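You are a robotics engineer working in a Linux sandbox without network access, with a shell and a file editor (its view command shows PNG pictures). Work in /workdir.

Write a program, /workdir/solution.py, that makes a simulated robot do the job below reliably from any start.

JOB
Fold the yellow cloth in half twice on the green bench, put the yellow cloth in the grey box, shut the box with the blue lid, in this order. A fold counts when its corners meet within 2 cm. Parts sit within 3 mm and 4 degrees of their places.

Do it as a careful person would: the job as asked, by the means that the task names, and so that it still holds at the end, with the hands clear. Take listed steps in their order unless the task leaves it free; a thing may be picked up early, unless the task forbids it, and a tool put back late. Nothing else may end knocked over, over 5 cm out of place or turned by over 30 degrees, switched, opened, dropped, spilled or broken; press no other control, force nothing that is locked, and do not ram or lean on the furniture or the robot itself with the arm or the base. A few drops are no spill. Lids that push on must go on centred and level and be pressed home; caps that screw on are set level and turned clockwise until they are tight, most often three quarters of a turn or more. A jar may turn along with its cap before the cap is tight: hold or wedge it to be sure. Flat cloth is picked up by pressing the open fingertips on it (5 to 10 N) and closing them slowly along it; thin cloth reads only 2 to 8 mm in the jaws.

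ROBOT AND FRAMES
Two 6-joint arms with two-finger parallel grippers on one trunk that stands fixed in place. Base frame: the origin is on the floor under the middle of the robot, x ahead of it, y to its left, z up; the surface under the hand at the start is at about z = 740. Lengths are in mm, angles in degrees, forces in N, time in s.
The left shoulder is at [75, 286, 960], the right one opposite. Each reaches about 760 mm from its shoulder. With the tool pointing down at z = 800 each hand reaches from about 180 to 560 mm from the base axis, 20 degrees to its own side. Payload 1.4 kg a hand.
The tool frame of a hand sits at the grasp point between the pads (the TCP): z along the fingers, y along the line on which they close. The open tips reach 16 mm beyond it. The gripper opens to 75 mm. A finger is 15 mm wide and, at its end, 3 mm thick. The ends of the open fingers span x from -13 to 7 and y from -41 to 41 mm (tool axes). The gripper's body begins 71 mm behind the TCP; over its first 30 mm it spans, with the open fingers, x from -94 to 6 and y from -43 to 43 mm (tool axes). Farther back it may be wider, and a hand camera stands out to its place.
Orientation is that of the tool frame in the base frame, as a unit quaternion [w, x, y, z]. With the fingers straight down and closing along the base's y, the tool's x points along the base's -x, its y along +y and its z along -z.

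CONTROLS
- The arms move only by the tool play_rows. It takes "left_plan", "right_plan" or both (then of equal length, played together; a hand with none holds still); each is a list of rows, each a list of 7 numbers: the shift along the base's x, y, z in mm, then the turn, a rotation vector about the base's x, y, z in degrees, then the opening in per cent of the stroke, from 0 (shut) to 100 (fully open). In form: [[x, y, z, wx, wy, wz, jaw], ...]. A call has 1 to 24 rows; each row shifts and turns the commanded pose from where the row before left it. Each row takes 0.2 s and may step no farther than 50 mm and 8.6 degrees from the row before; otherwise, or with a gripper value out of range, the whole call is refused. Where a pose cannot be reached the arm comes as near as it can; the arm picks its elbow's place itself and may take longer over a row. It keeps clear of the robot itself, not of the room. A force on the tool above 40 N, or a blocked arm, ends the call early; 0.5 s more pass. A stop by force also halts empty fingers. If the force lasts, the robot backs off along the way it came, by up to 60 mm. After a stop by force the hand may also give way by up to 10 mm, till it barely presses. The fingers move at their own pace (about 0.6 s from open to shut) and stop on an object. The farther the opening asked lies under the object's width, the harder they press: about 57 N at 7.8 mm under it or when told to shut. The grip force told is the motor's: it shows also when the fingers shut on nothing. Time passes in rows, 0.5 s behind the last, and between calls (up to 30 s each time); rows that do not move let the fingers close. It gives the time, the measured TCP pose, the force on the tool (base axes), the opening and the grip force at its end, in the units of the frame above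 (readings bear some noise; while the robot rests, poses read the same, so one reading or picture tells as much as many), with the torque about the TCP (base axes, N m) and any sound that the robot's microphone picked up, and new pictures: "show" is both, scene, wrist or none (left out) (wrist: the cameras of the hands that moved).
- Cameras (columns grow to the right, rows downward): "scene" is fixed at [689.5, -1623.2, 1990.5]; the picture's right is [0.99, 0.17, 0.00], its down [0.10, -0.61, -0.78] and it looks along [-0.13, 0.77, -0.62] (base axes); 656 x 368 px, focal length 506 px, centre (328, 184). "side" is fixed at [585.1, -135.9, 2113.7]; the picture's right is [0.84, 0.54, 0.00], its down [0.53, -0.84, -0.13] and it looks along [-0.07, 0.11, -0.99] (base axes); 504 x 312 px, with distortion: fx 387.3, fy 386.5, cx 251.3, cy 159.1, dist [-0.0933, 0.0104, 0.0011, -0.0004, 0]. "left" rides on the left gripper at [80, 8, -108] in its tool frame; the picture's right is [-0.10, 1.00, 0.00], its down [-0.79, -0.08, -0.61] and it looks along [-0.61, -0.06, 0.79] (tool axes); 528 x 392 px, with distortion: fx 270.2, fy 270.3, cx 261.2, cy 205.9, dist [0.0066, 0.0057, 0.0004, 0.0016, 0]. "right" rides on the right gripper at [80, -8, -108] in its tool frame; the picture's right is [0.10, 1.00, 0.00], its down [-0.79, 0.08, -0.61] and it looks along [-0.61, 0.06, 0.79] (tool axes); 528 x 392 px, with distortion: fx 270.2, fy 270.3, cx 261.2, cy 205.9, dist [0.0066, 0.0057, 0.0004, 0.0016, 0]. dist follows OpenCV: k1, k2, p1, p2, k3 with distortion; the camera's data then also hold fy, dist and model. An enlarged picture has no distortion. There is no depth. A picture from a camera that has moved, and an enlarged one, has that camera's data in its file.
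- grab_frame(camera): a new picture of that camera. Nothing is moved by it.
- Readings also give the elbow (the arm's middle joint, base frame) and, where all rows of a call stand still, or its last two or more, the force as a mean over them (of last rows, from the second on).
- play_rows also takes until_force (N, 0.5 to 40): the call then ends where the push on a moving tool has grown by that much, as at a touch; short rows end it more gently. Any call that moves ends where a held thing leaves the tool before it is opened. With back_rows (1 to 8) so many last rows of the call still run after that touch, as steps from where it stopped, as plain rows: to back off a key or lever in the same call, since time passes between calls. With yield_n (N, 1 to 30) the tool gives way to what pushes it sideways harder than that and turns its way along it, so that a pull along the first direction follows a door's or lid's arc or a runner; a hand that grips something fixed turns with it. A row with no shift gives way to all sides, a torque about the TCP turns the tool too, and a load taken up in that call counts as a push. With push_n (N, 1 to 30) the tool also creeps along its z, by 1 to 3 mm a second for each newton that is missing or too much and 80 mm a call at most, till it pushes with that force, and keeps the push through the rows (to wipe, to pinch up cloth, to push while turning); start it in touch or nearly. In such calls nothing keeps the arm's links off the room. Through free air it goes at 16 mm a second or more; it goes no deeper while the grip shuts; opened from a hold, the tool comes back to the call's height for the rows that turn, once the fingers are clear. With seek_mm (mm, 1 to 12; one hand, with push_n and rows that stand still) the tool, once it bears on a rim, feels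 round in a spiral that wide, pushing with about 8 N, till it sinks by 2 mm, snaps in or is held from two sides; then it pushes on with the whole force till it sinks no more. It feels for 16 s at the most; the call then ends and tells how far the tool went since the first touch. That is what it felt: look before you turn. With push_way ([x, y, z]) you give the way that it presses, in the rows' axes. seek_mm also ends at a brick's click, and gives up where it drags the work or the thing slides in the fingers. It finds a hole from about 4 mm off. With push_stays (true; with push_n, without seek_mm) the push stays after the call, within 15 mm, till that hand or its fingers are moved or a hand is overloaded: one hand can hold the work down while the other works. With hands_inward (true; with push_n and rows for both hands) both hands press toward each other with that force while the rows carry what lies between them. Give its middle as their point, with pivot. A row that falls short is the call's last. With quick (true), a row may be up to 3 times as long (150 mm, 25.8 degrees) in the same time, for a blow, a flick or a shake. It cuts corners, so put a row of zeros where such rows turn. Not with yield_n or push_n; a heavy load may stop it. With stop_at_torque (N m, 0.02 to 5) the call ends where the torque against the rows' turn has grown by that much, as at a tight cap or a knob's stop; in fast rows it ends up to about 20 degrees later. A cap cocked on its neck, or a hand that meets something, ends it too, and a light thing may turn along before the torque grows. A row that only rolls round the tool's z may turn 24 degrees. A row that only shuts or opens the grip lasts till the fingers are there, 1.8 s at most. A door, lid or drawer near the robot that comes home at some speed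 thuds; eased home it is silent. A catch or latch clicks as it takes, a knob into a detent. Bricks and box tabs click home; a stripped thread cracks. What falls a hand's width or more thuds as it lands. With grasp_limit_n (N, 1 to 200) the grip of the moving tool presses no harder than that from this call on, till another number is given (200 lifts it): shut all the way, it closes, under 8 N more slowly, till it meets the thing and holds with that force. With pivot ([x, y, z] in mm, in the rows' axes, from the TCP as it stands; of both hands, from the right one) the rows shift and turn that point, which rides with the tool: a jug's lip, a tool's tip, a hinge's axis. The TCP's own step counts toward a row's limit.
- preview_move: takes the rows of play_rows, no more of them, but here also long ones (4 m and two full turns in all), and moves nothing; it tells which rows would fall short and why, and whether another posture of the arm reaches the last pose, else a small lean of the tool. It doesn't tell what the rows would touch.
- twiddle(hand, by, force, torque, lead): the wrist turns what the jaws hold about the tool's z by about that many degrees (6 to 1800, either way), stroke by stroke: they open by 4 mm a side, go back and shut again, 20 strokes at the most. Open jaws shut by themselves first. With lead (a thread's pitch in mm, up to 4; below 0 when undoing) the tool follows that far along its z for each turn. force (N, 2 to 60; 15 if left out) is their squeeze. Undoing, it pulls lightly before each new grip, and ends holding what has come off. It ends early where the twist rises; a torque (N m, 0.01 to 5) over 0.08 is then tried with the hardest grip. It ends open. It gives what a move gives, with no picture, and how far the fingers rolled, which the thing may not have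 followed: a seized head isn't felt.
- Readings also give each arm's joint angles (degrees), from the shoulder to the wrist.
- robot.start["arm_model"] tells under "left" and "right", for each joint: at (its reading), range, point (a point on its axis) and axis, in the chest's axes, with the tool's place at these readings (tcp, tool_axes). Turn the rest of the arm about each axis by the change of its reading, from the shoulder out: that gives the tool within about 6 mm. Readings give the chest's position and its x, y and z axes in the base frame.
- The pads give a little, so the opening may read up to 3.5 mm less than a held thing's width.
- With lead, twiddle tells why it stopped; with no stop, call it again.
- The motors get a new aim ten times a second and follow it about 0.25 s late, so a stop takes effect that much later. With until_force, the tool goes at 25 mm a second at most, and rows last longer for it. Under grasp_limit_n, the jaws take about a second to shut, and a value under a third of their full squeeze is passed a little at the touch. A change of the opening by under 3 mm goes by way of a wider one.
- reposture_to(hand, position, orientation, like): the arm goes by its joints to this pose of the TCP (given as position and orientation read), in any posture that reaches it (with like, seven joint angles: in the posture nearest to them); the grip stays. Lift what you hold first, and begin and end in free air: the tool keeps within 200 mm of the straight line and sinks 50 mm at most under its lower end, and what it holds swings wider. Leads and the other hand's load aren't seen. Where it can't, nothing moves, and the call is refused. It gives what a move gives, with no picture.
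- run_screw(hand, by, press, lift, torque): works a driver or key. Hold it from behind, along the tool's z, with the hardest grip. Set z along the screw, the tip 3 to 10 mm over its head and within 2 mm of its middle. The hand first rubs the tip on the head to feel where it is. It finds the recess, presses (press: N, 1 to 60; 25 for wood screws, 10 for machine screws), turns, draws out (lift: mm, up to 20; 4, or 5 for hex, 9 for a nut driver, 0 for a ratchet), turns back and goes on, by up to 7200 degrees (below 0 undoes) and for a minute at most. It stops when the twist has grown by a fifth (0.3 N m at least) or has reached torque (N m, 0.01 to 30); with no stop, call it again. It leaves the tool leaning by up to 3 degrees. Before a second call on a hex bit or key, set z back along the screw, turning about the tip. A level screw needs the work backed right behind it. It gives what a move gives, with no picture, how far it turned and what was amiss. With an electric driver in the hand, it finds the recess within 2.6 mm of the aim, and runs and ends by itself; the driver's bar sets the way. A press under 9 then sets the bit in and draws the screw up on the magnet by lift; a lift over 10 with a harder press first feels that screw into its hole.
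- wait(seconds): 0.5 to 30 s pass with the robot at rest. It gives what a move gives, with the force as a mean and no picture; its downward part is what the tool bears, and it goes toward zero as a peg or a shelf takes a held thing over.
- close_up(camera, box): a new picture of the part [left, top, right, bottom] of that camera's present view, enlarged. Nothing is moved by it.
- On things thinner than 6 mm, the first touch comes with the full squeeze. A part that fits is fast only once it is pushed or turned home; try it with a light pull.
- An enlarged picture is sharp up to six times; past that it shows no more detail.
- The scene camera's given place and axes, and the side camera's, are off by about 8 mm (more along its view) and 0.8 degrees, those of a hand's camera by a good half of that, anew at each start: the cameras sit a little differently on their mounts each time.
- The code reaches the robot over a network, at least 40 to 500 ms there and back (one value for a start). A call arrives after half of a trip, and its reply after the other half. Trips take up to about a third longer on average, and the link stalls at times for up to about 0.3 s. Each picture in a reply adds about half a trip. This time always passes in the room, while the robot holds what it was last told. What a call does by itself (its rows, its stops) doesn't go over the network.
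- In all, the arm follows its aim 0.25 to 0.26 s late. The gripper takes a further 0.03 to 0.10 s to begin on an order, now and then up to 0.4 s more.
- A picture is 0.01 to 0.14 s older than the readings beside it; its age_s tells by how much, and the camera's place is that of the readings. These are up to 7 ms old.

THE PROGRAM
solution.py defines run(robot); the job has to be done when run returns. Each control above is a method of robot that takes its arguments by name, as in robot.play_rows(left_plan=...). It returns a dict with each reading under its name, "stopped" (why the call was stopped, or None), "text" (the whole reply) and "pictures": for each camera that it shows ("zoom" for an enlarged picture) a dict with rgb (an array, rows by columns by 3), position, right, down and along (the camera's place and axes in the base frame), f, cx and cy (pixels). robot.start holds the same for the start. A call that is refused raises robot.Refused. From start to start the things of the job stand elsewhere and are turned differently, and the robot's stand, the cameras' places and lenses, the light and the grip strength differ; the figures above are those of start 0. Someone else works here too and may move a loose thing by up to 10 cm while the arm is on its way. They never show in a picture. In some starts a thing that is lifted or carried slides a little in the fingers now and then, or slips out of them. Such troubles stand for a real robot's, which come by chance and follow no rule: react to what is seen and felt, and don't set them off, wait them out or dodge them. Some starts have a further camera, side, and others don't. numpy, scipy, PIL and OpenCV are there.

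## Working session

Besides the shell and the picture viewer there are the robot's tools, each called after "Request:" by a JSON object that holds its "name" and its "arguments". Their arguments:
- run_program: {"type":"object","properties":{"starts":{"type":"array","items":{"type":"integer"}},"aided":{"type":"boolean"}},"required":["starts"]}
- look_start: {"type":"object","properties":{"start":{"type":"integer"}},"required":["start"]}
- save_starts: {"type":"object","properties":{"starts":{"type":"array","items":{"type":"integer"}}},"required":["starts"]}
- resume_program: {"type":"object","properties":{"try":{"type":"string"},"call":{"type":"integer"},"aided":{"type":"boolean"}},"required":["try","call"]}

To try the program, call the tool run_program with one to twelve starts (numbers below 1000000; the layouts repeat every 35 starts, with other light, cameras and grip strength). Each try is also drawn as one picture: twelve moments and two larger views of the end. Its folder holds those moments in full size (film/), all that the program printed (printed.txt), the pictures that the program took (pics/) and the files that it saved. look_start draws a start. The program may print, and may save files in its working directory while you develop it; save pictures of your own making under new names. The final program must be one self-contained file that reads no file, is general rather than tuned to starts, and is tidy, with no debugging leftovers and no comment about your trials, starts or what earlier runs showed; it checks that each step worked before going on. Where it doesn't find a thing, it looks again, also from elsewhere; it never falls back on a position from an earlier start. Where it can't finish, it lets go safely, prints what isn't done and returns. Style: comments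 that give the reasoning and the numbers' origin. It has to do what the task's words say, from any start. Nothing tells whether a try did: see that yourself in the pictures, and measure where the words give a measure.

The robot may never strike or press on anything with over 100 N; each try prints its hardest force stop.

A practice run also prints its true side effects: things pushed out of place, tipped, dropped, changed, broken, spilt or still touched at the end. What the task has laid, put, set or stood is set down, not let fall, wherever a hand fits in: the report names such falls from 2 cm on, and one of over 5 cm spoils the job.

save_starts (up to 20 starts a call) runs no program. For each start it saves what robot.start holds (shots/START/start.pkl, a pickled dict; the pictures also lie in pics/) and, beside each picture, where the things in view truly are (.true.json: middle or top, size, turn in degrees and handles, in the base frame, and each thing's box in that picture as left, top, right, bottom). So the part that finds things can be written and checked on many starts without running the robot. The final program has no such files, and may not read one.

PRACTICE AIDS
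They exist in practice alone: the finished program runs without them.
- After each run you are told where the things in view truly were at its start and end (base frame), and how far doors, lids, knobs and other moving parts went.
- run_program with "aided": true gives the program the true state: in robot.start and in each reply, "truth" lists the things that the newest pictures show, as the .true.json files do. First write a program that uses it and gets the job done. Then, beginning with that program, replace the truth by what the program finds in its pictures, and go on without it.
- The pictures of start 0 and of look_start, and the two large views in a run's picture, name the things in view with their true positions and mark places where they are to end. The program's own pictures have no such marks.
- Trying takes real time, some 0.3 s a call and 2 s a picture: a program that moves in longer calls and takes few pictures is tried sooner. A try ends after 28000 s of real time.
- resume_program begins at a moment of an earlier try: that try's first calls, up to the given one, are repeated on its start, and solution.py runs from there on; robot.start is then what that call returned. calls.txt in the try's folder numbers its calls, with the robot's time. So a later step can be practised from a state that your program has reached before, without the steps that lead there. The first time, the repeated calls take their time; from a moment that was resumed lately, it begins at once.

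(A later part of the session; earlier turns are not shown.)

View /workdir/dev/m.png

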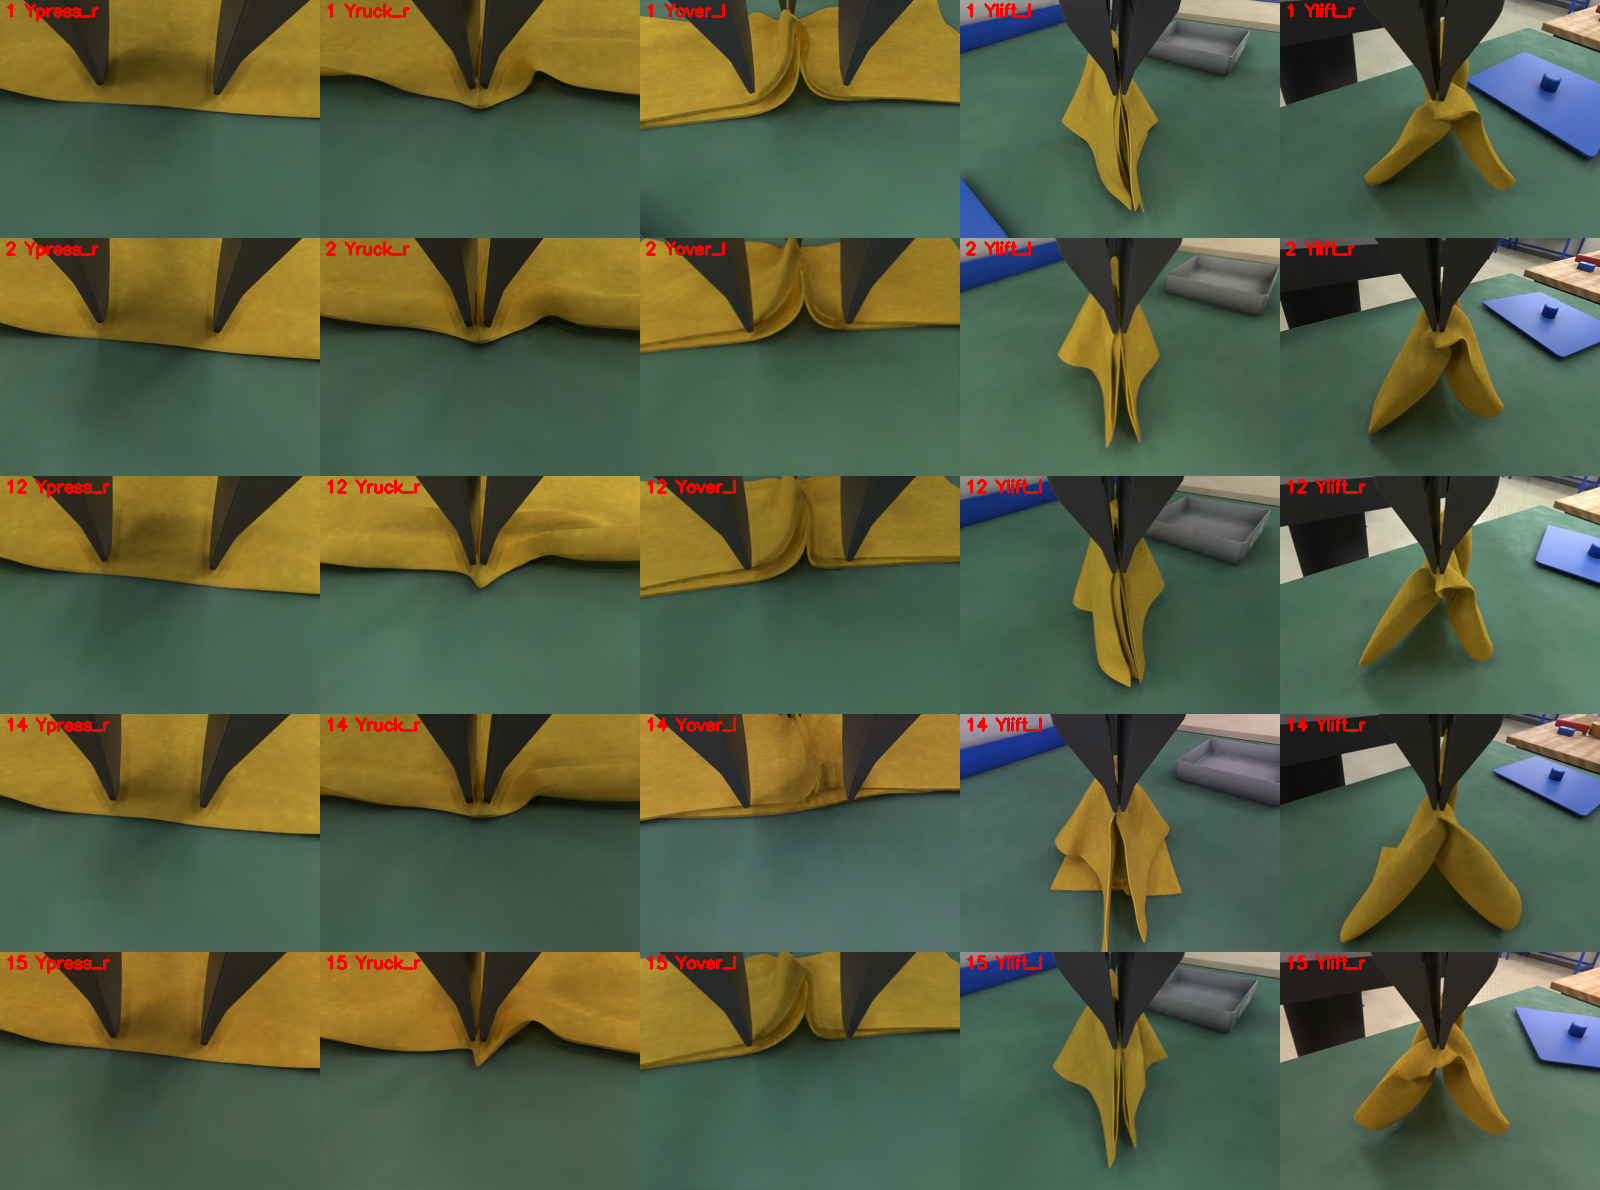

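```bash
cd /workdir; wc -l src/*.py dev/e25.py; cat src/a_base.py
```

```text
  666 src/a_base.py
  481 src/b_job.py
  109 src/dbg.py
  145 dev/e25.py
 1401 total
import math
import re
from collections import namedtuple

import cv2
import numpy as np
from scipy import ndimage
from scipy.spatial.transform import Rotation

UP = np.array([0.0, 0.0, 1.0])
AHEAD = np.array([1.0, 0.0, 0.0])
DOWN = np.diag([-1.0, 1.0, -1.0])
JOINTS = [0, 1, 3, 4, 5, 6]
STROKE = 75.0
EMPTY = 0.8
TIP = np.array([4.0, 0.0, 16.0])
APEX = np.array([7.0, 38.5, 14.0])
STIFFNESS = np.array([80.0, 80.0, 80.0, 10.0, 10.0, 10.0])
ERROR_MEAN = np.r_[np.zeros(6), 0.04, 0.06, 0.45, np.zeros(9)]
ERROR_SIGMA = np.r_[1.5, 1.5, 1.5, 3, 3, 3, 0.03, 0.04, 0.2, 4, 4, 8, 0.5, 0.5, 0.5, 15, 15, 15]
PLAY = np.array([0.2, 0.15, 0.15, 0.25, 0.25, 0.3])
EASINGS = sorted((math.hypot(tilt, twist), tilt, twist) for tilt in range(-30, 55, 5) for twist in range(0, 40, 6))
EDGE_TERMS = 5
CELL = 4.0
GRID = np.stack(np.meshgrid(np.arange(140, 900, CELL), np.arange(-640, 640, CELL), 0.0, indexing="ij"), -1)[:, :, 0]

Slab = namedtuple("Slab", "name colour half radius depth top")
LID = Slab("lid", "blue", 102.0, 10.0, 3.0, 9.0)
BOX = Slab("box", "grey", 100.0, 9.0, 45.0, 45.0)


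class Trouble(Exception):
    """A step did not work."""


def turn(degrees):
    return cv2.Rodrigues(np.radians(np.asarray(degrees, float)))[0]


def turn_vector(matrix):
    return np.degrees(Rotation.from_matrix(matrix).as_rotvec())


def unit(v):
    return np.asarray(v, float) / np.linalg.norm(v)


def heading(degrees):
    return np.array([np.cos(np.radians(degrees)), np.sin(np.radians(degrees)), 0.0])


def bearing(v):
    return np.degrees(np.arctan2(v[1], v[0]))


def wrap(degrees, period=360.0):
    return (degrees + period / 2) % period - period / 2


def hand_axes(yaw=0.0, tilt=0.0):
    return turn([0, 0, yaw]) @ turn([0, -tilt, 0]) @ DOWN


def fit(blocks, mean, sigma, scales, first=None):
    x = np.array(mean if first is None else first, float)
    weight = 1.0 / np.asarray(sigma, float) ** 2
    for scale in scales:
        normal, slope = np.diag(weight), weight * (x - mean)
        for function, index in blocks:
            part = x[index]
            miss = function(part)
            if len(miss) == 0:
                continue
            jac = np.array([function(part + 1e-3 * e) - miss for e in np.eye(len(part))]).T / 1e-3
            trust = 1.0 / (1.0 + (miss / scale) ** 2)
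            normal[np.ix_(index, index)] += jac.T @ (jac * trust[:, None])
            slope[index] += jac.T @ (trust * miss)
        x -= np.linalg.solve(normal, slope)
    return x


class Arm:
    def __init__(self, name, start):
        self.name = name
        self.side = 1 if name == "left" else -1
        model, chest = start["arm_model"][name], np.array(start["chest position"])
        self.zero = np.array(model["at"])[JOINTS]
        self.limits = np.array(model["range"])[JOINTS]
        self.points = np.array(model["point"])[JOINTS] + chest
        self.axes = np.array([unit(a) for a in np.array(model["axis"])[JOINTS]])
        self.tool = (np.array(model["tcp"]) + chest,
                     Rotation.from_matrix(np.array(model["tool_axes"]).T).as_matrix())
        self.base = self.points[0]
        place, rot, points, _ = self.chain(np.array([0, 0, 90, 90, 90, 0]))
        self.shoulder = points[1] - self.base
        self.wrist = rot.T @ (np.array([points[5][0], place[1], points[4][2]]) - place)
        forearm = points[3] - points[2]
        self.lengths = points[2][2] - points[1][2], np.linalg.norm(forearm), points[3][2] - points[4][2]
        self.crook = math.atan2(forearm[2], forearm[0])
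        self.errors = ERROR_MEAN.copy()
        self.trim = np.zeros(6)
        self.read(start)
        self.command = self.chain(self.angles)[:2]
        self.adrift = True
        self.jaw = self.width
        place, axes = camera_pose(start["pictures"][name])
        self.mount = (self.command[1].T @ (place - self.command[0]), self.command[1].T @ axes)

    def read(self, reply):
        self.angles = np.array(reply[self.name + "_joint angles"])[JOINTS]
        self.width = reply[self.name + "_gripper_width"]
        self.force = np.array(reply.get(self.name + "_mean force", reply[self.name + "_ft_force"]))

    def chain(self, angles):
        rot, shift, points, axes = np.eye(3), np.zeros(3), [], []
        for point, axis, angle in zip(self.points, self.axes, angles - self.zero):
            points.append(rot @ point + shift)
            axes.append(rot @ axis)
            rot = rot @ turn(axis * angle)
            shift = points[-1] - rot @ point
        return rot @ self.tool[0] + shift, rot @ self.tool[1], np.array(points), np.array(axes)

    def moments(self, angles):
        place, rot, points, axes = self.chain(angles)
        masses = [(2, points[2], 9.0), (3, points[3], 8.0), (6, place + rot @ [-40, 0, -120], 12.0)]
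        return np.array([sum(np.cross(at - points[j], -UP * newtons) @ axes[j] / 1000
                             for link, at, newtons in masses if link > j) for j in (1, 2, 3)])

    def slack(self, angles, errors=None, moments=None):
        errors = self.errors if errors is None else errors
        moments = self.moments(angles) if moments is None else moments
        return errors[:6] + np.r_[0, errors[6:9] * moments, 0, 0]

    def pose(self):
        place, rot = self.chain(self.angles + self.slack(self.angles))[:2]
        return place + self.errors[15:], rot

    def tip(self):
        place, rot = self.pose()
        return place + rot @ TIP

    def lens(self, errors=None):
        errors = self.errors if errors is None else errors
        return self.mount[0] + self.mount[1] @ errors[9:12], self.mount[1] @ turn(errors[12:15])

    def camera(self, angles, errors=None, moments=None, play=0.0):
        errors = self.errors if errors is None else errors
        place, rot = self.chain(angles + self.slack(angles, errors, moments) + play)[:2]
        offset, axes = self.lens(errors)
        return place + errors[15:] + rot @ offset, rot @ axes

    def solve(self, place, rot, margin=0.0):
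        wrist = place - self.errors[15:] + rot @ self.wrist - self.base
        swing = math.atan2(wrist[1], wrist[0])
        cos, sin = math.cos(swing), math.sin(swing)
        x, _, z = (np.array([[cos, sin, 0], [-sin, cos, 0], [0, 0, 1]]) @ rot).T
        pitch = math.atan2(z[0], z[2]) % (2 * math.pi)
        level = np.array([math.cos(pitch), 0, -math.sin(pitch)])
        roll = math.atan2(x @ [-z[1] * math.sin(pitch), math.hypot(z[0], z[2]), -z[1] * math.cos(pitch)], x @ level)
        upper, fore, link = self.lengths
        out = math.hypot(wrist[0], wrist[1]) - self.shoulder[0] - link * math.sin(pitch)
        high = wrist[2] - self.shoulder[2] - link * math.cos(pitch)
        bend = (out ** 2 + high ** 2 - upper ** 2 - fore ** 2) / (2 * upper * fore)
        if abs(bend) > math.cos(math.radians(3 * margin)):
            return None
        bend = math.acos(bend)
        lift = math.atan2(out, high) - math.atan2(fore * math.sin(bend), upper + fore * math.cos(bend))
        elbow = bend + self.crook
        angles = np.degrees([-self.side * swing, lift, elbow, pitch - lift - elbow,
                             math.pi / 2 + self.side * math.asin(z[1]), -self.side * roll])
        inside = (angles > self.limits[:, 0] + margin).all() and (angles < self.limits[:, 1] - margin).all()
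        return angles if inside else None

    def reaches(self, tip, rot, margin=6.0):
        place = tip - rot @ TIP
        camera, palm = place + rot @ self.mount[0] - self.base, place - 100 * rot[:, 2] - self.base
        clear = (camera[0] > 130 or camera[2] > -40) and palm[0] > 170
        return clear and self.solve(place, rot, margin) is not None

    def ease(self, tip, rot, margin=6.0):
        """The reachable axes nearest to the wanted ones, and how far they differ."""
        swing = bearing(tip - self.base)
        back = -np.sign(wrap(bearing(-rot[:, 0]) - swing))
        for cost, tilt, twist in EASINGS:
            eased = turn(heading(swing - 90) * tilt) @ turn(UP * back * twist) @ rot
            if self.reaches(tip, eased, margin):
                return eased, cost
        return rot, np.inf

    def aim(self, tip, rot):
        angles = self.solve(tip - rot @ TIP, rot)
        if angles is None:
            raise Trouble(f"the {self.name} hand cannot reach {np.round(tip)}")
        return angles - self.slack(angles)

    def order(self, tip, rot, push=None):
        angles = self.aim(tip, rot)
        if push is not None:
            points, axes = self.chain(angles)[2:]
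            angles = angles + np.degrees(np.cross(axes, tip - points) @ push / 1000 / STIFFNESS)
        return self.chain(angles + self.trim)[:2]


def camera_pose(picture):
    axes = np.c_[picture["right"], picture["down"], picture["along"]]
    return np.array(picture["position"], float), Rotation.from_matrix(axes).as_matrix()


class View:
    def __init__(self, picture, arm=None):
        self.rgb = picture["rgb"]
        self.arm = arm
        self.angles = None if arm is None else arm.angles.copy()
        self.place, self.axes = camera_pose(picture) if arm is None else arm.camera(arm.angles)
        self.focal = picture["f"]
        self.matrix = np.array([[picture["f"], 0, picture["cx"] - 0.5],
                                [0, picture.get("fy", picture["f"]), picture["cy"] - 0.5], [0, 0, 1]])
        self.dist = np.array(picture.get("dist", np.zeros(5)), float)
        hsv = cv2.cvtColor(cv2.GaussianBlur(self.rgb, (0, 0), 0.7), cv2.COLOR_RGB2HSV).astype(int)
        hue, sat, val = 2 * hsv[..., 0], hsv[..., 1], hsv[..., 2]
        self.yellow = (hue > 32) & (hue < 70) & (sat > 145) & (val > 50)
        self.green = (hue > 100) & (hue < 190) & (sat > 45) & (val > 25)
        self.blue = (hue > 205) & (hue < 250) & (sat > 80) & (val > 40)
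        self.grey = (sat < 60) & (val > 55) & ~self.green

    def rays(self, pixels):
        if len(pixels) == 0:
            return np.zeros((0, 3))
        flat = cv2.undistortPoints(np.array(pixels, float).reshape(-1, 1, 2), self.matrix, self.dist)
        return np.c_[flat.reshape(-1, 2), np.ones(len(pixels))]

    def on_level(self, pixels, z):
        rays = self.rays(pixels) @ self.axes.T
        return self.place + rays * ((z - self.place[2]) / np.minimum(rays[:, 2:], -1e-3))

    def pixels(self, points):
        local = (np.asarray(points, float).reshape(-1, 3) - self.place) @ self.axes
        flat = local[:, :2] / np.maximum(local[:, 2:], 1e-6)
        ahead = (local[:, 2] > 1) & (np.abs(flat).max(axis=1) < 1.5)
        x, y = np.where(ahead[:, None], flat, 0.0).T
        k1, k2, p1, p2, k3 = self.dist
        r2 = x * x + y * y
        radial = 1 + r2 * (k1 + r2 * (k2 + r2 * k3))
        bent = np.c_[x * radial + 2 * p1 * x * y + p2 * (r2 + 2 * x * x),
                     y * radial + p1 * (r2 + 2 * y * y) + 2 * p2 * x * y]
        return np.where(ahead[:, None], bent * np.diag(self.matrix)[:2] + self.matrix[:2, 2], -1e4)

    def at(self, image, pixels, order=0):
        pixels = np.asarray(pixels)
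        return ndimage.map_coordinates(image, [pixels[..., 1], pixels[..., 0]], order=order)

    def border(self, mask, outside, shade, every=5):
        """Sub-pixel points where the mask meets the outside mask."""
        labels, _ = ndimage.label(mask)
        mask = mask & (np.bincount(labels.ravel())[labels] > 300)
        contours = cv2.findContours(mask.astype(np.uint8), cv2.RETR_EXTERNAL, cv2.CHAIN_APPROX_NONE)[0]
        if not contours:
            return np.zeros((0, 2))
        pixels = np.vstack([c[::every, 0] for c in contours])
        pixels = pixels[((pixels > 6) & (pixels < np.array(mask.shape[::-1]) - 7)).all(axis=1)]
        slope = np.dstack(np.gradient(cv2.GaussianBlur(mask.astype(np.float32), (0, 0), 2))[::-1])
        out = -slope[pixels[:, 1], pixels[:, 0]]
        out /= np.linalg.norm(out, axis=1, keepdims=True) + 1e-9
        keep = self.at(outside, pixels + 5 * out) & self.at(outside, pixels + 3 * out)
        pixels, out = pixels[keep], out[keep]
        steps = np.arange(-4, 4.01, 0.25)
        profile = self.at(shade, pixels[:, None] + steps[:, None] * out[:, None], 1)
        high, low = profile[:, :4].mean(axis=1), profile[:, -4:].mean(axis=1)
        share = np.clip((profile - low[:, None]) / (high - low + 1e-6)[:, None], 0, 1)
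        return pixels + out * (0.25 * share.sum(axis=1) - 4.125)[:, None]

    def yellowness(self):
        return self.rgb.astype(np.float32) @ np.float32([1.0, 0.3, -0.8])

    def rim(self, mask, every=3):
        rgb = self.rgb.astype(np.float32)
        return self.border(mask, self.green, rgb @ np.float32([0.5, -1.0, 0.5]), every)

    def cloth_border(self, every=5):
        return self.border(self.yellow, self.green, self.yellowness(), every)


def finger_apexes(view):
    """Pixels of the two finger ends, each only where cloth lies behind it."""
    arm, found = view.arm, {}
    shade = view.yellowness()
    for sign in (1, -1):
        local = (APEX * [1, sign, 1] - arm.mount[0]) @ arm.mount[1]
        u, v = np.round(view.matrix @ local / local[2])[:2].astype(int)
        left, top = u - 40, v - 35
        patch, cloth = shade[top:v + 35, left:u + 40], view.yellow[top:v + 35, left:u + 40]
        if cloth.mean() < 0.3:
            continue
        bright, dark = np.median(patch[cloth]), np.percentile(patch, 2)
        fine = cv2.resize(patch, None, fx=4, fy=4, interpolation=cv2.INTER_LINEAR)
        labels, _ = ndimage.label(fine < (bright + dark) / 2)
        lowest = labels[-1][labels[-1] > 0]
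        if len(lowest) == 0:
            continue
        rows, columns = np.nonzero(labels == np.bincount(lowest).argmax())
        end = rows < rows.min() + 8
        apex = np.array([left + (columns[end].mean() + 0.5) / 4 - 0.5, top + rows.min() / 4 - 0.5])
        around = np.linspace(np.pi, 2 * np.pi, 9)
        if rows.min() > 8 and np.ptp(columns[end]) < 40 and view.at(
                view.yellow, apex + 6 * np.c_[np.cos(around), np.sin(around)]).all():
            found[sign] = apex
    return found


def outline_miss(points, corners, bows):
    nearest, miss, normals = np.full(len(points), 1e9), np.zeros(len(points)), np.zeros((len(points), 2))
    for k in range(4):
        edge = corners[(k + 1) % 4] - corners[k]
        length = np.linalg.norm(edge)
        normal = np.array([edge[1], -edge[0]]) / length
        along = (points - corners[k]) @ edge / length ** 2
        within = np.clip(along, 0, 1)
        off = (points - corners[k]) @ normal - np.sin(np.pi * np.outer(within, 1 + np.arange(EDGE_TERMS))) @ bows[k]
        distance = np.hypot(off, (along - within) * length)
        closer = distance < nearest
        nearest[closer], miss[closer], normals[closer] = distance[closer], np.copysign(distance, off)[closer], normal
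    return miss, normals


def find_cloth(views, bench):
    """Rough corners, anticlockwise, from a vote of all views on a grid over the bench."""
< truncated lines 333-384 >
...s(4 * EDGE_TERMS)],
            np.r_[np.full(8, 10.0), np.tile(4.0 / (1 + np.arange(EDGE_TERMS)), 4)], [20, 10, 6, 4, 3, 3])
    sheet = Sheet(np.c_[x[:8].reshape(4, 2), np.full(4, bench)], x[8:].reshape(4, -1))
    sheet.points = points
    return sheet


def calibrate(arms, views, corners, bench, bench_sigma=3.0):
    shape = 9 + 4 * EDGE_TERMS
    mean = [np.r_[corners[:, :2].ravel(), bench, np.zeros(4 * EDGE_TERMS)]]
    sigma = [np.r_[np.full(8, 50.0), bench_sigma, np.tile(10.0 / (1 + np.arange(EDGE_TERMS)), 4)]]
    own, blocks, edges = {}, [], []
    for arm in arms:
        own[arm] = sum(map(len, mean)) + np.arange(len(ERROR_MEAN))
        mean.append(ERROR_MEAN)
        sigma.append(ERROR_SIGMA)

    def edge_block(view, rays, moments):
        cameras = {}

        def miss(x):
            key = x[shape:].tobytes()
            if key not in cameras:
                cameras[key] = view.arm.camera(view.angles, x[shape:-6], moments, x[-6:])
            place, axes = cameras[key]
            ways = rays @ axes.T
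            depth = (x[8] + 1.5 - place[2]) / np.minimum(ways[:, 2], -0.05)
            off, normals = outline_miss(place[:2] + ways[:, :2] * depth[:, None],
                                        x[:8].reshape(4, 2), x[9:shape].reshape(4, -1))
            slant = np.abs(ways[:, 2]) / np.hypot(ways[:, 2], (ways[:, :2] * normals).sum(axis=1))
            return off * slant * view.focal / depth / 0.7
        return miss

    def apex_block(view, sign, ray):
        def miss(x):
            offset, axes = view.arm.lens(x)
            local = (APEX * [1, sign, 1] - offset) @ axes
            return (local[:2] / local[2] - ray[:2]) * view.focal / 0.7
        return miss

    def square(x):
        sides = np.linalg.norm(x.reshape(4, 2) - np.roll(x.reshape(4, 2), 1, axis=0), axis=1)
        return np.r_[(sides - sides.mean()) / 4, (np.linalg.norm(x[:2] - x[4:6]) - np.linalg.norm(x[2:4] - x[6:])) / 10]

    def anchor_block(arm):
        angles = np.mean([view.angles for view in views if view.arm is arm], axis=0)
        read, moments = arm.chain(angles)[0], arm.moments(angles)
        return lambda x: (arm.chain(angles + arm.slack(angles, x, moments))[0] + x[15:] - read) / 4

    blocks += [(square, np.arange(8))] + [(anchor_block(arm), own[arm]) for arm in arms]
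    for view in views:
        play = sum(map(len, mean)) + np.arange(6)
        mean.append(np.zeros(6))
        sigma.append(PLAY)
        pixels = view.cloth_border()
        near = np.linalg.norm(view.on_level(pixels, bench) - corners.mean(axis=0), axis=1) < 300
        edges.append((edge_block(view, view.rays(pixels[near]), view.arm.moments(view.angles)),
                      np.r_[np.arange(shape), own[view.arm], play]))
        blocks += [(apex_block(view, sign, view.rays([pixel])[0]), own[view.arm])
                   for sign, pixel in finger_apexes(view).items()]
    x = fit(edges + blocks, np.concatenate(mean), np.concatenate(sigma), [60, 40, 25, 15, 10, 6, 4, 3, 2, 2, 2, 2])
    for arm in arms:
        arm.errors = x[own[arm]]
    misses = [np.percentile(np.abs(f(x[i])), 75) * 0.7 if len(f(x[i])) else 0.0 for f, i in edges]
    play = np.abs([x[i[-6:]] / PLAY for _, i in edges]).max()
    note("calibrate", x[8], np.round(misses, 2).tolist(), play, len(blocks) - 3)  #D
    return Sheet(np.c_[x[:8].reshape(4, 2), np.full(4, x[8])], x[9:shape].reshape(4, -1)), max(misses) < 1.5 and play < 4


def spot_slab(views, slab, height):
    """Rough pose of the box or lid: a square of its colour with green all round it."""
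    inside, green, count = 0.0, 0.0, 1e-6
    for view in views:
        pixels = view.pixels(GRID + UP * height)
        own = view.at(view.grey | view.yellow if slab is BOX else view.blue, pixels)
        bare = view.at(view.green, pixels)
        inside, green, count = inside + own, green + bare, count + (own | bare)
    seen = (count > 0.5).reshape(GRID.shape[:2])
    inside, green = ((share / count).reshape(GRID.shape[:2]).astype(np.float32) for share in (inside, green))
    reach = np.arange(-38, 39) * CELL
    offsets = np.stack(np.meshgrid(reach, reach, 0.0, indexing="ij"), -1)[:, :, 0]
    best = 0.0, None
    for yaw in range(-42, 48, 6):
        out = np.abs(offsets @ turn(UP * yaw)).max(axis=-1) - slab.half
        core, ring = ((zone / zone.sum()).astype(np.float32) for zone in (out < -2, (out > 2) & (out < 18)))
        score = cv2.filter2D(inside, -1, core, borderType=cv2.BORDER_CONSTANT) * cv2.filter2D(
            green + 0.4 * ~seen, -1, ring, borderType=cv2.BORDER_CONSTANT)
        if score.max() > best[0]:
            best = score.max(), (GRID.reshape(-1, 3)[score.argmax()] + UP * height, turn(UP * yaw))
    note("spot", slab.name, best[0], best[1] and (best[1][0], bearing(best[1][1][:, 0])))  #D
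    return best[1] if best[0] > 0.3 else None


def trace_slab(views, slab, guess, sigma, gate=25.0):
    """Fits the silhouette; gives the pose and how many of the four sides were seen to fit."""
    rays = [view.rays(view.rim(getattr(view, slab.colour))) @ view.axes.T for view in views]
    eyes = np.vstack([np.tile(view.place, (len(own), 1)) for view, own in zip(views, rays)])
    rays = np.vstack(rays)
    steep = rays[:, 2] < -0.3
    eyes, rays = eyes[steep], rays[steep]

    def pose(x):
        return guess[0] + x[:3], turn(x[3:]) @ guess[1]

    def grazes(x):
        place, rot = pose(x)
        start, way = (eyes - place) @ rot, rays @ rot
        depth = (np.linspace(0, -slab.depth, 2 + int(slab.depth / 6)) - start[:, 2:]) / way[:, 2:]
        points = start[:, None, :2] + way[:, None, :2] * depth[..., None]
        corner = np.abs(points) - (slab.half - slab.radius)
        out = np.linalg.norm(np.maximum(corner, 0), axis=-1) + np.minimum(corner.max(axis=-1), 0) - slab.radius
        return out.min(axis=1), points[np.arange(len(out)), out.argmin(axis=1)]

    near = np.abs(grazes(np.zeros(6))[0]) < gate
    eyes, rays = eyes[near], rays[near]
    x = fit([(lambda x: grazes(x)[0], np.arange(6))], np.zeros(6), sigma, [15, 10, 6, 3, 2, 1, 1, 0.7])
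    out, points = grazes(x)
    points = points[np.abs(out) < 1.5]
    sides = np.bincount(np.round(np.arctan2(points[:, 1], points[:, 0]) / (np.pi / 2)).astype(int) % 4, minlength=4)
    note("trace", slab.name, pose(x)[0], turn_vector(pose(x)[1]), sides, len(out), np.round(np.median(np.abs(out)), 2) if len(out) else None)  #D
    return pose(x), int((sides >= 10).sum())


def between(a, b, t):
    return a[0] + t * (b[0] - a[0]), turn(t * turn_vector(b[1] @ a[1].T)) @ a[1]


def viewpoint(arm, target, distance, yaw, tilt=0.0, ahead=22.0):
    """A pose from which the hand camera sees the target, `ahead` degrees off the tool's z."""
    for extra in range(0, 60, 5):
        rot = turn(heading(bearing(target - arm.base) - 90) * extra) @ hand_axes(yaw, tilt)
        sight = rot @ [-np.sin(np.radians(ahead)), 0, np.cos(np.radians(ahead))]
        tip = target - distance * sight + rot @ (TIP - arm.mount[0])
        if arm.reaches(tip, rot):
            return tip, rot
    return None


class Rig:
    def __init__(self, robot):
        self.robot = robot
        self.left, self.right = self.arms = [Arm(name, robot.start) for name in ("left", "right")]
        self.fixed = [name for name in ("scene", "side") if name in robot.start["pictures"]]
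        self.bench = 740.0
        self.reply = robot.start
        self.free = np.zeros(GRID.shape[:2], bool)

    def play(self, commands, jaws=None, **options):
        """commands: arm -> list of commanded poses, one for each row."""
        count, done = len(next(iter(commands.values()))), 0
        while done < count:
            part, plans = range(done, min(done + 24, count)), {}
            for arm, poses in commands.items():
                rows = plans[arm.name + "_plan"] = []
                for k in part:
                    arm.jaw = arm.jaw if jaws is None else jaws[k]
                    step = np.r_[poses[k][0] - arm.command[0], turn_vector(poses[k][1] @ arm.command[1].T)]
                    step /= max(1.0, np.linalg.norm(step[:3]) / 49, np.linalg.norm(step[3:]) / 8.5)
                    rows.append([*step.tolist(), float(np.clip(100 * arm.jaw / STROKE, 0, 100))])
                    arm.command = arm.command[0] + step[:3], turn(step[3:]) @ arm.command[1]
            self.reply = self.robot.play_rows(**plans, **options)
            for arm in self.arms:
                arm.read(self.reply)
            stopped, done = self.reply["stopped"] or "", part.stop
            if stopped or "out of reach" in self.reply["text"]:
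                note("STOPPED", self.reply["time_s"], [k.replace("out of reach, approached as far as the arm can","short")[:105] for k in self.reply["text"].split("\n") if not re.match("(left|right|chest|time)[_ ][a-z_ ]*:|stops so|.*joints allow", k)], [a.width for a in commands])  #D
                for arm in commands:
                    if stopped or arm.name + " hand out of reach" in self.reply["text"]:
                        arm.command, arm.adrift = arm.chain(arm.angles)[:2], True
                row = re.search(r"row (\d+)", stopped)
                if not (row and "left the tool" in stopped and all(arm.width > EMPTY for arm in commands)):
                    return False
                done = min(part.start + int(row.group(1)), count - 1)
        return True

    def follow(self, tracks, speed, jaw=None, **options):
        """tracks: arm -> commanded poses to pass through; speed in mm/s."""
        tracks = {arm: [arm.command] + list(track) for arm, track in tracks.items()}
        cost = np.max([[max(np.linalg.norm(b[0] - a[0]) / (0.2 * speed),
                            np.linalg.norm(turn_vector(b[1] @ a[1].T)) / min(8.0, 0.1 * speed), 1e-6)
                        for a, b in zip(track, track[1:])] for track in tracks.values()], axis=0)
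        marks = np.r_[0, np.cumsum(cost)]
        pace = np.ones(int(np.ceil(marks[-1])) + 1)
        pace[0] = pace[-1] = 0.5
        where = np.interp(np.cumsum(pace) / pace.sum() * marks[-1], marks, np.arange(len(marks)))
        legs = np.minimum(where.astype(int), len(cost) - 1)
        commands = {arm: [between(track[k], track[k + 1], w - k) for k, w in zip(legs, where)]
                    for arm, track in tracks.items()}
        return self.play(commands, None if jaw is None else [jaw] * len(where), **options)

    def move(self, stations, speed=100.0, jaw=None):
        """stations: a list of dicts arm -> (tip, axes), passed in straight lines."""
        if not self.follow({arm: [arm.order(*poses[arm]) for poses in stations] for arm in stations[0]}, speed, jaw):
            raise Trouble("a move was cut short")

    def travel(self, goals, jaw=None):
        tracks = {}
        for arm, (tip, rot) in goals.items():
            arm.trim = np.zeros(6)
            goal = arm.aim(tip, rot)
            track = [arm.chain(arm.angles + t * (goal - arm.angles))[:2] for t in np.linspace(0, 1, 9)]
            floor = min(track[0][0][2], track[-1][0][2])
            tracks[arm] = [(place + UP * max(0.0, floor - place[2]), axes) for place, axes in track[1:]]
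        if not self.follow(tracks, 220.0, jaw):
            return False
        for arm in goals:
            if arm.adrift:
                self.anchor(arm)
        return True

    def allows(self, stations):
        """Asks the robot whether it would pass these stations clear of itself."""
        plans = {}
        for arm in stations[0]:
            if any(arm.solve(poses[arm][0] - poses[arm][1] @ TIP, poses[arm][1]) is None for poses in stations):
                return False
            track = [arm.command] + [arm.order(*poses[arm]) for poses in stations]
            plans[arm.name + "_plan"] = [[*(b[0] - a[0]).tolist(), *turn_vector(b[1] @ a[1].T).tolist(), min(100.0, 100 * arm.jaw / STROKE)]
                                         for a, b in zip(track, track[1:])]
        text = self.robot.preview_move(**plans)["text"]
        if "fall short" in text: note("preview", text[:150])  #D
        return "fall short" not in text

    def anchor(self, arm):
        x, y, z, w = Rotation.from_matrix(arm.command[1]).as_quat()
        try:
            self.reply = self.robot.reposture_to(hand=arm.name, position=arm.command[0].tolist(), orientation=[w, x, y, z],
                                                 like=self.reply[arm.name + "_joint angles"])
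        except self.robot.Refused:
            return
        arm.read(self.reply)
        arm.adrift = False

    def settle(self, poses, tolerance=1.0):
        for _ in range(3):
            off = {arm: pose for arm, pose in poses.items()
                   if np.linalg.norm((arm.tip() - pose[0]) * [1, 1, 0.5]) > tolerance
                   or np.linalg.norm(turn_vector(arm.pose()[1] @ pose[1].T)) > 0.5 * tolerance}
            if not off:
                break
            for arm, pose in off.items():
                arm.trim = np.clip(arm.trim + 0.8 * (arm.aim(*pose) - arm.angles), -2, 2)
            self.play({arm: [arm.order(*pose)] * 2 for arm, pose in off.items()})
        show(self, "settled", list(poses), poses)  #D

    def press(self, poses, force):
        tracks = {arm: [arm.order(tip - UP, rot), arm.order(tip, rot, -force * UP)] for arm, (tip, rot) in poses.items()}
        if not self.follow(tracks, 40.0):
            raise Trouble("the hand met something on its way down")

    def hold(self, arms, jaws):
        return self.play({arm: [arm.command] * len(jaws) for arm in arms}, jaws)

    def home(self, arm):
        return np.array([280.0, arm.side * 330.0, self.bench + 220]), hand_axes()

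    def look(self, arm):
        return View(self.robot.grab_frame(camera=arm.name)["pictures"][arm.name], arm)

    def look_fixed(self):
        return [View(self.robot.grab_frame(camera=name)["pictures"][name]) for name in self.fixed]

    def chart(self, views):
        free, taken = False, False
        for view in views:
            pixels = view.pixels(GRID + UP * self.bench)
            free = free | view.at(view.green | view.yellow, pixels)
            taken = taken | view.at(view.blue | view.grey, pixels)
        self.free = np.where(free | taken, free, self.free.ravel()).reshape(self.free.shape)

    def room(self):
        """A function: how far points lie inside the free part of the bench (below 0: outside)."""
        free = ndimage.binary_closing(self.free, iterations=2)
        depth = CELL * (ndimage.distance_transform_edt(free) - ndimage.distance_transform_edt(~free))
        return lambda points: ndimage.map_coordinates(depth, ((points - GRID[0, 0])[:, :2] / CELL).T, order=1, mode="nearest")


def eased(poses):
    return {arm: (tip, arm.ease(tip, rot)[0]) for arm, (tip, rot) in poses.items()}


def shifted(poses, shift):
    return {arm: (tip + shift, rot) for arm, (tip, rot) in poses.items()}


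def raised(poses, height):
    return eased(shifted(poses, UP * height))
```

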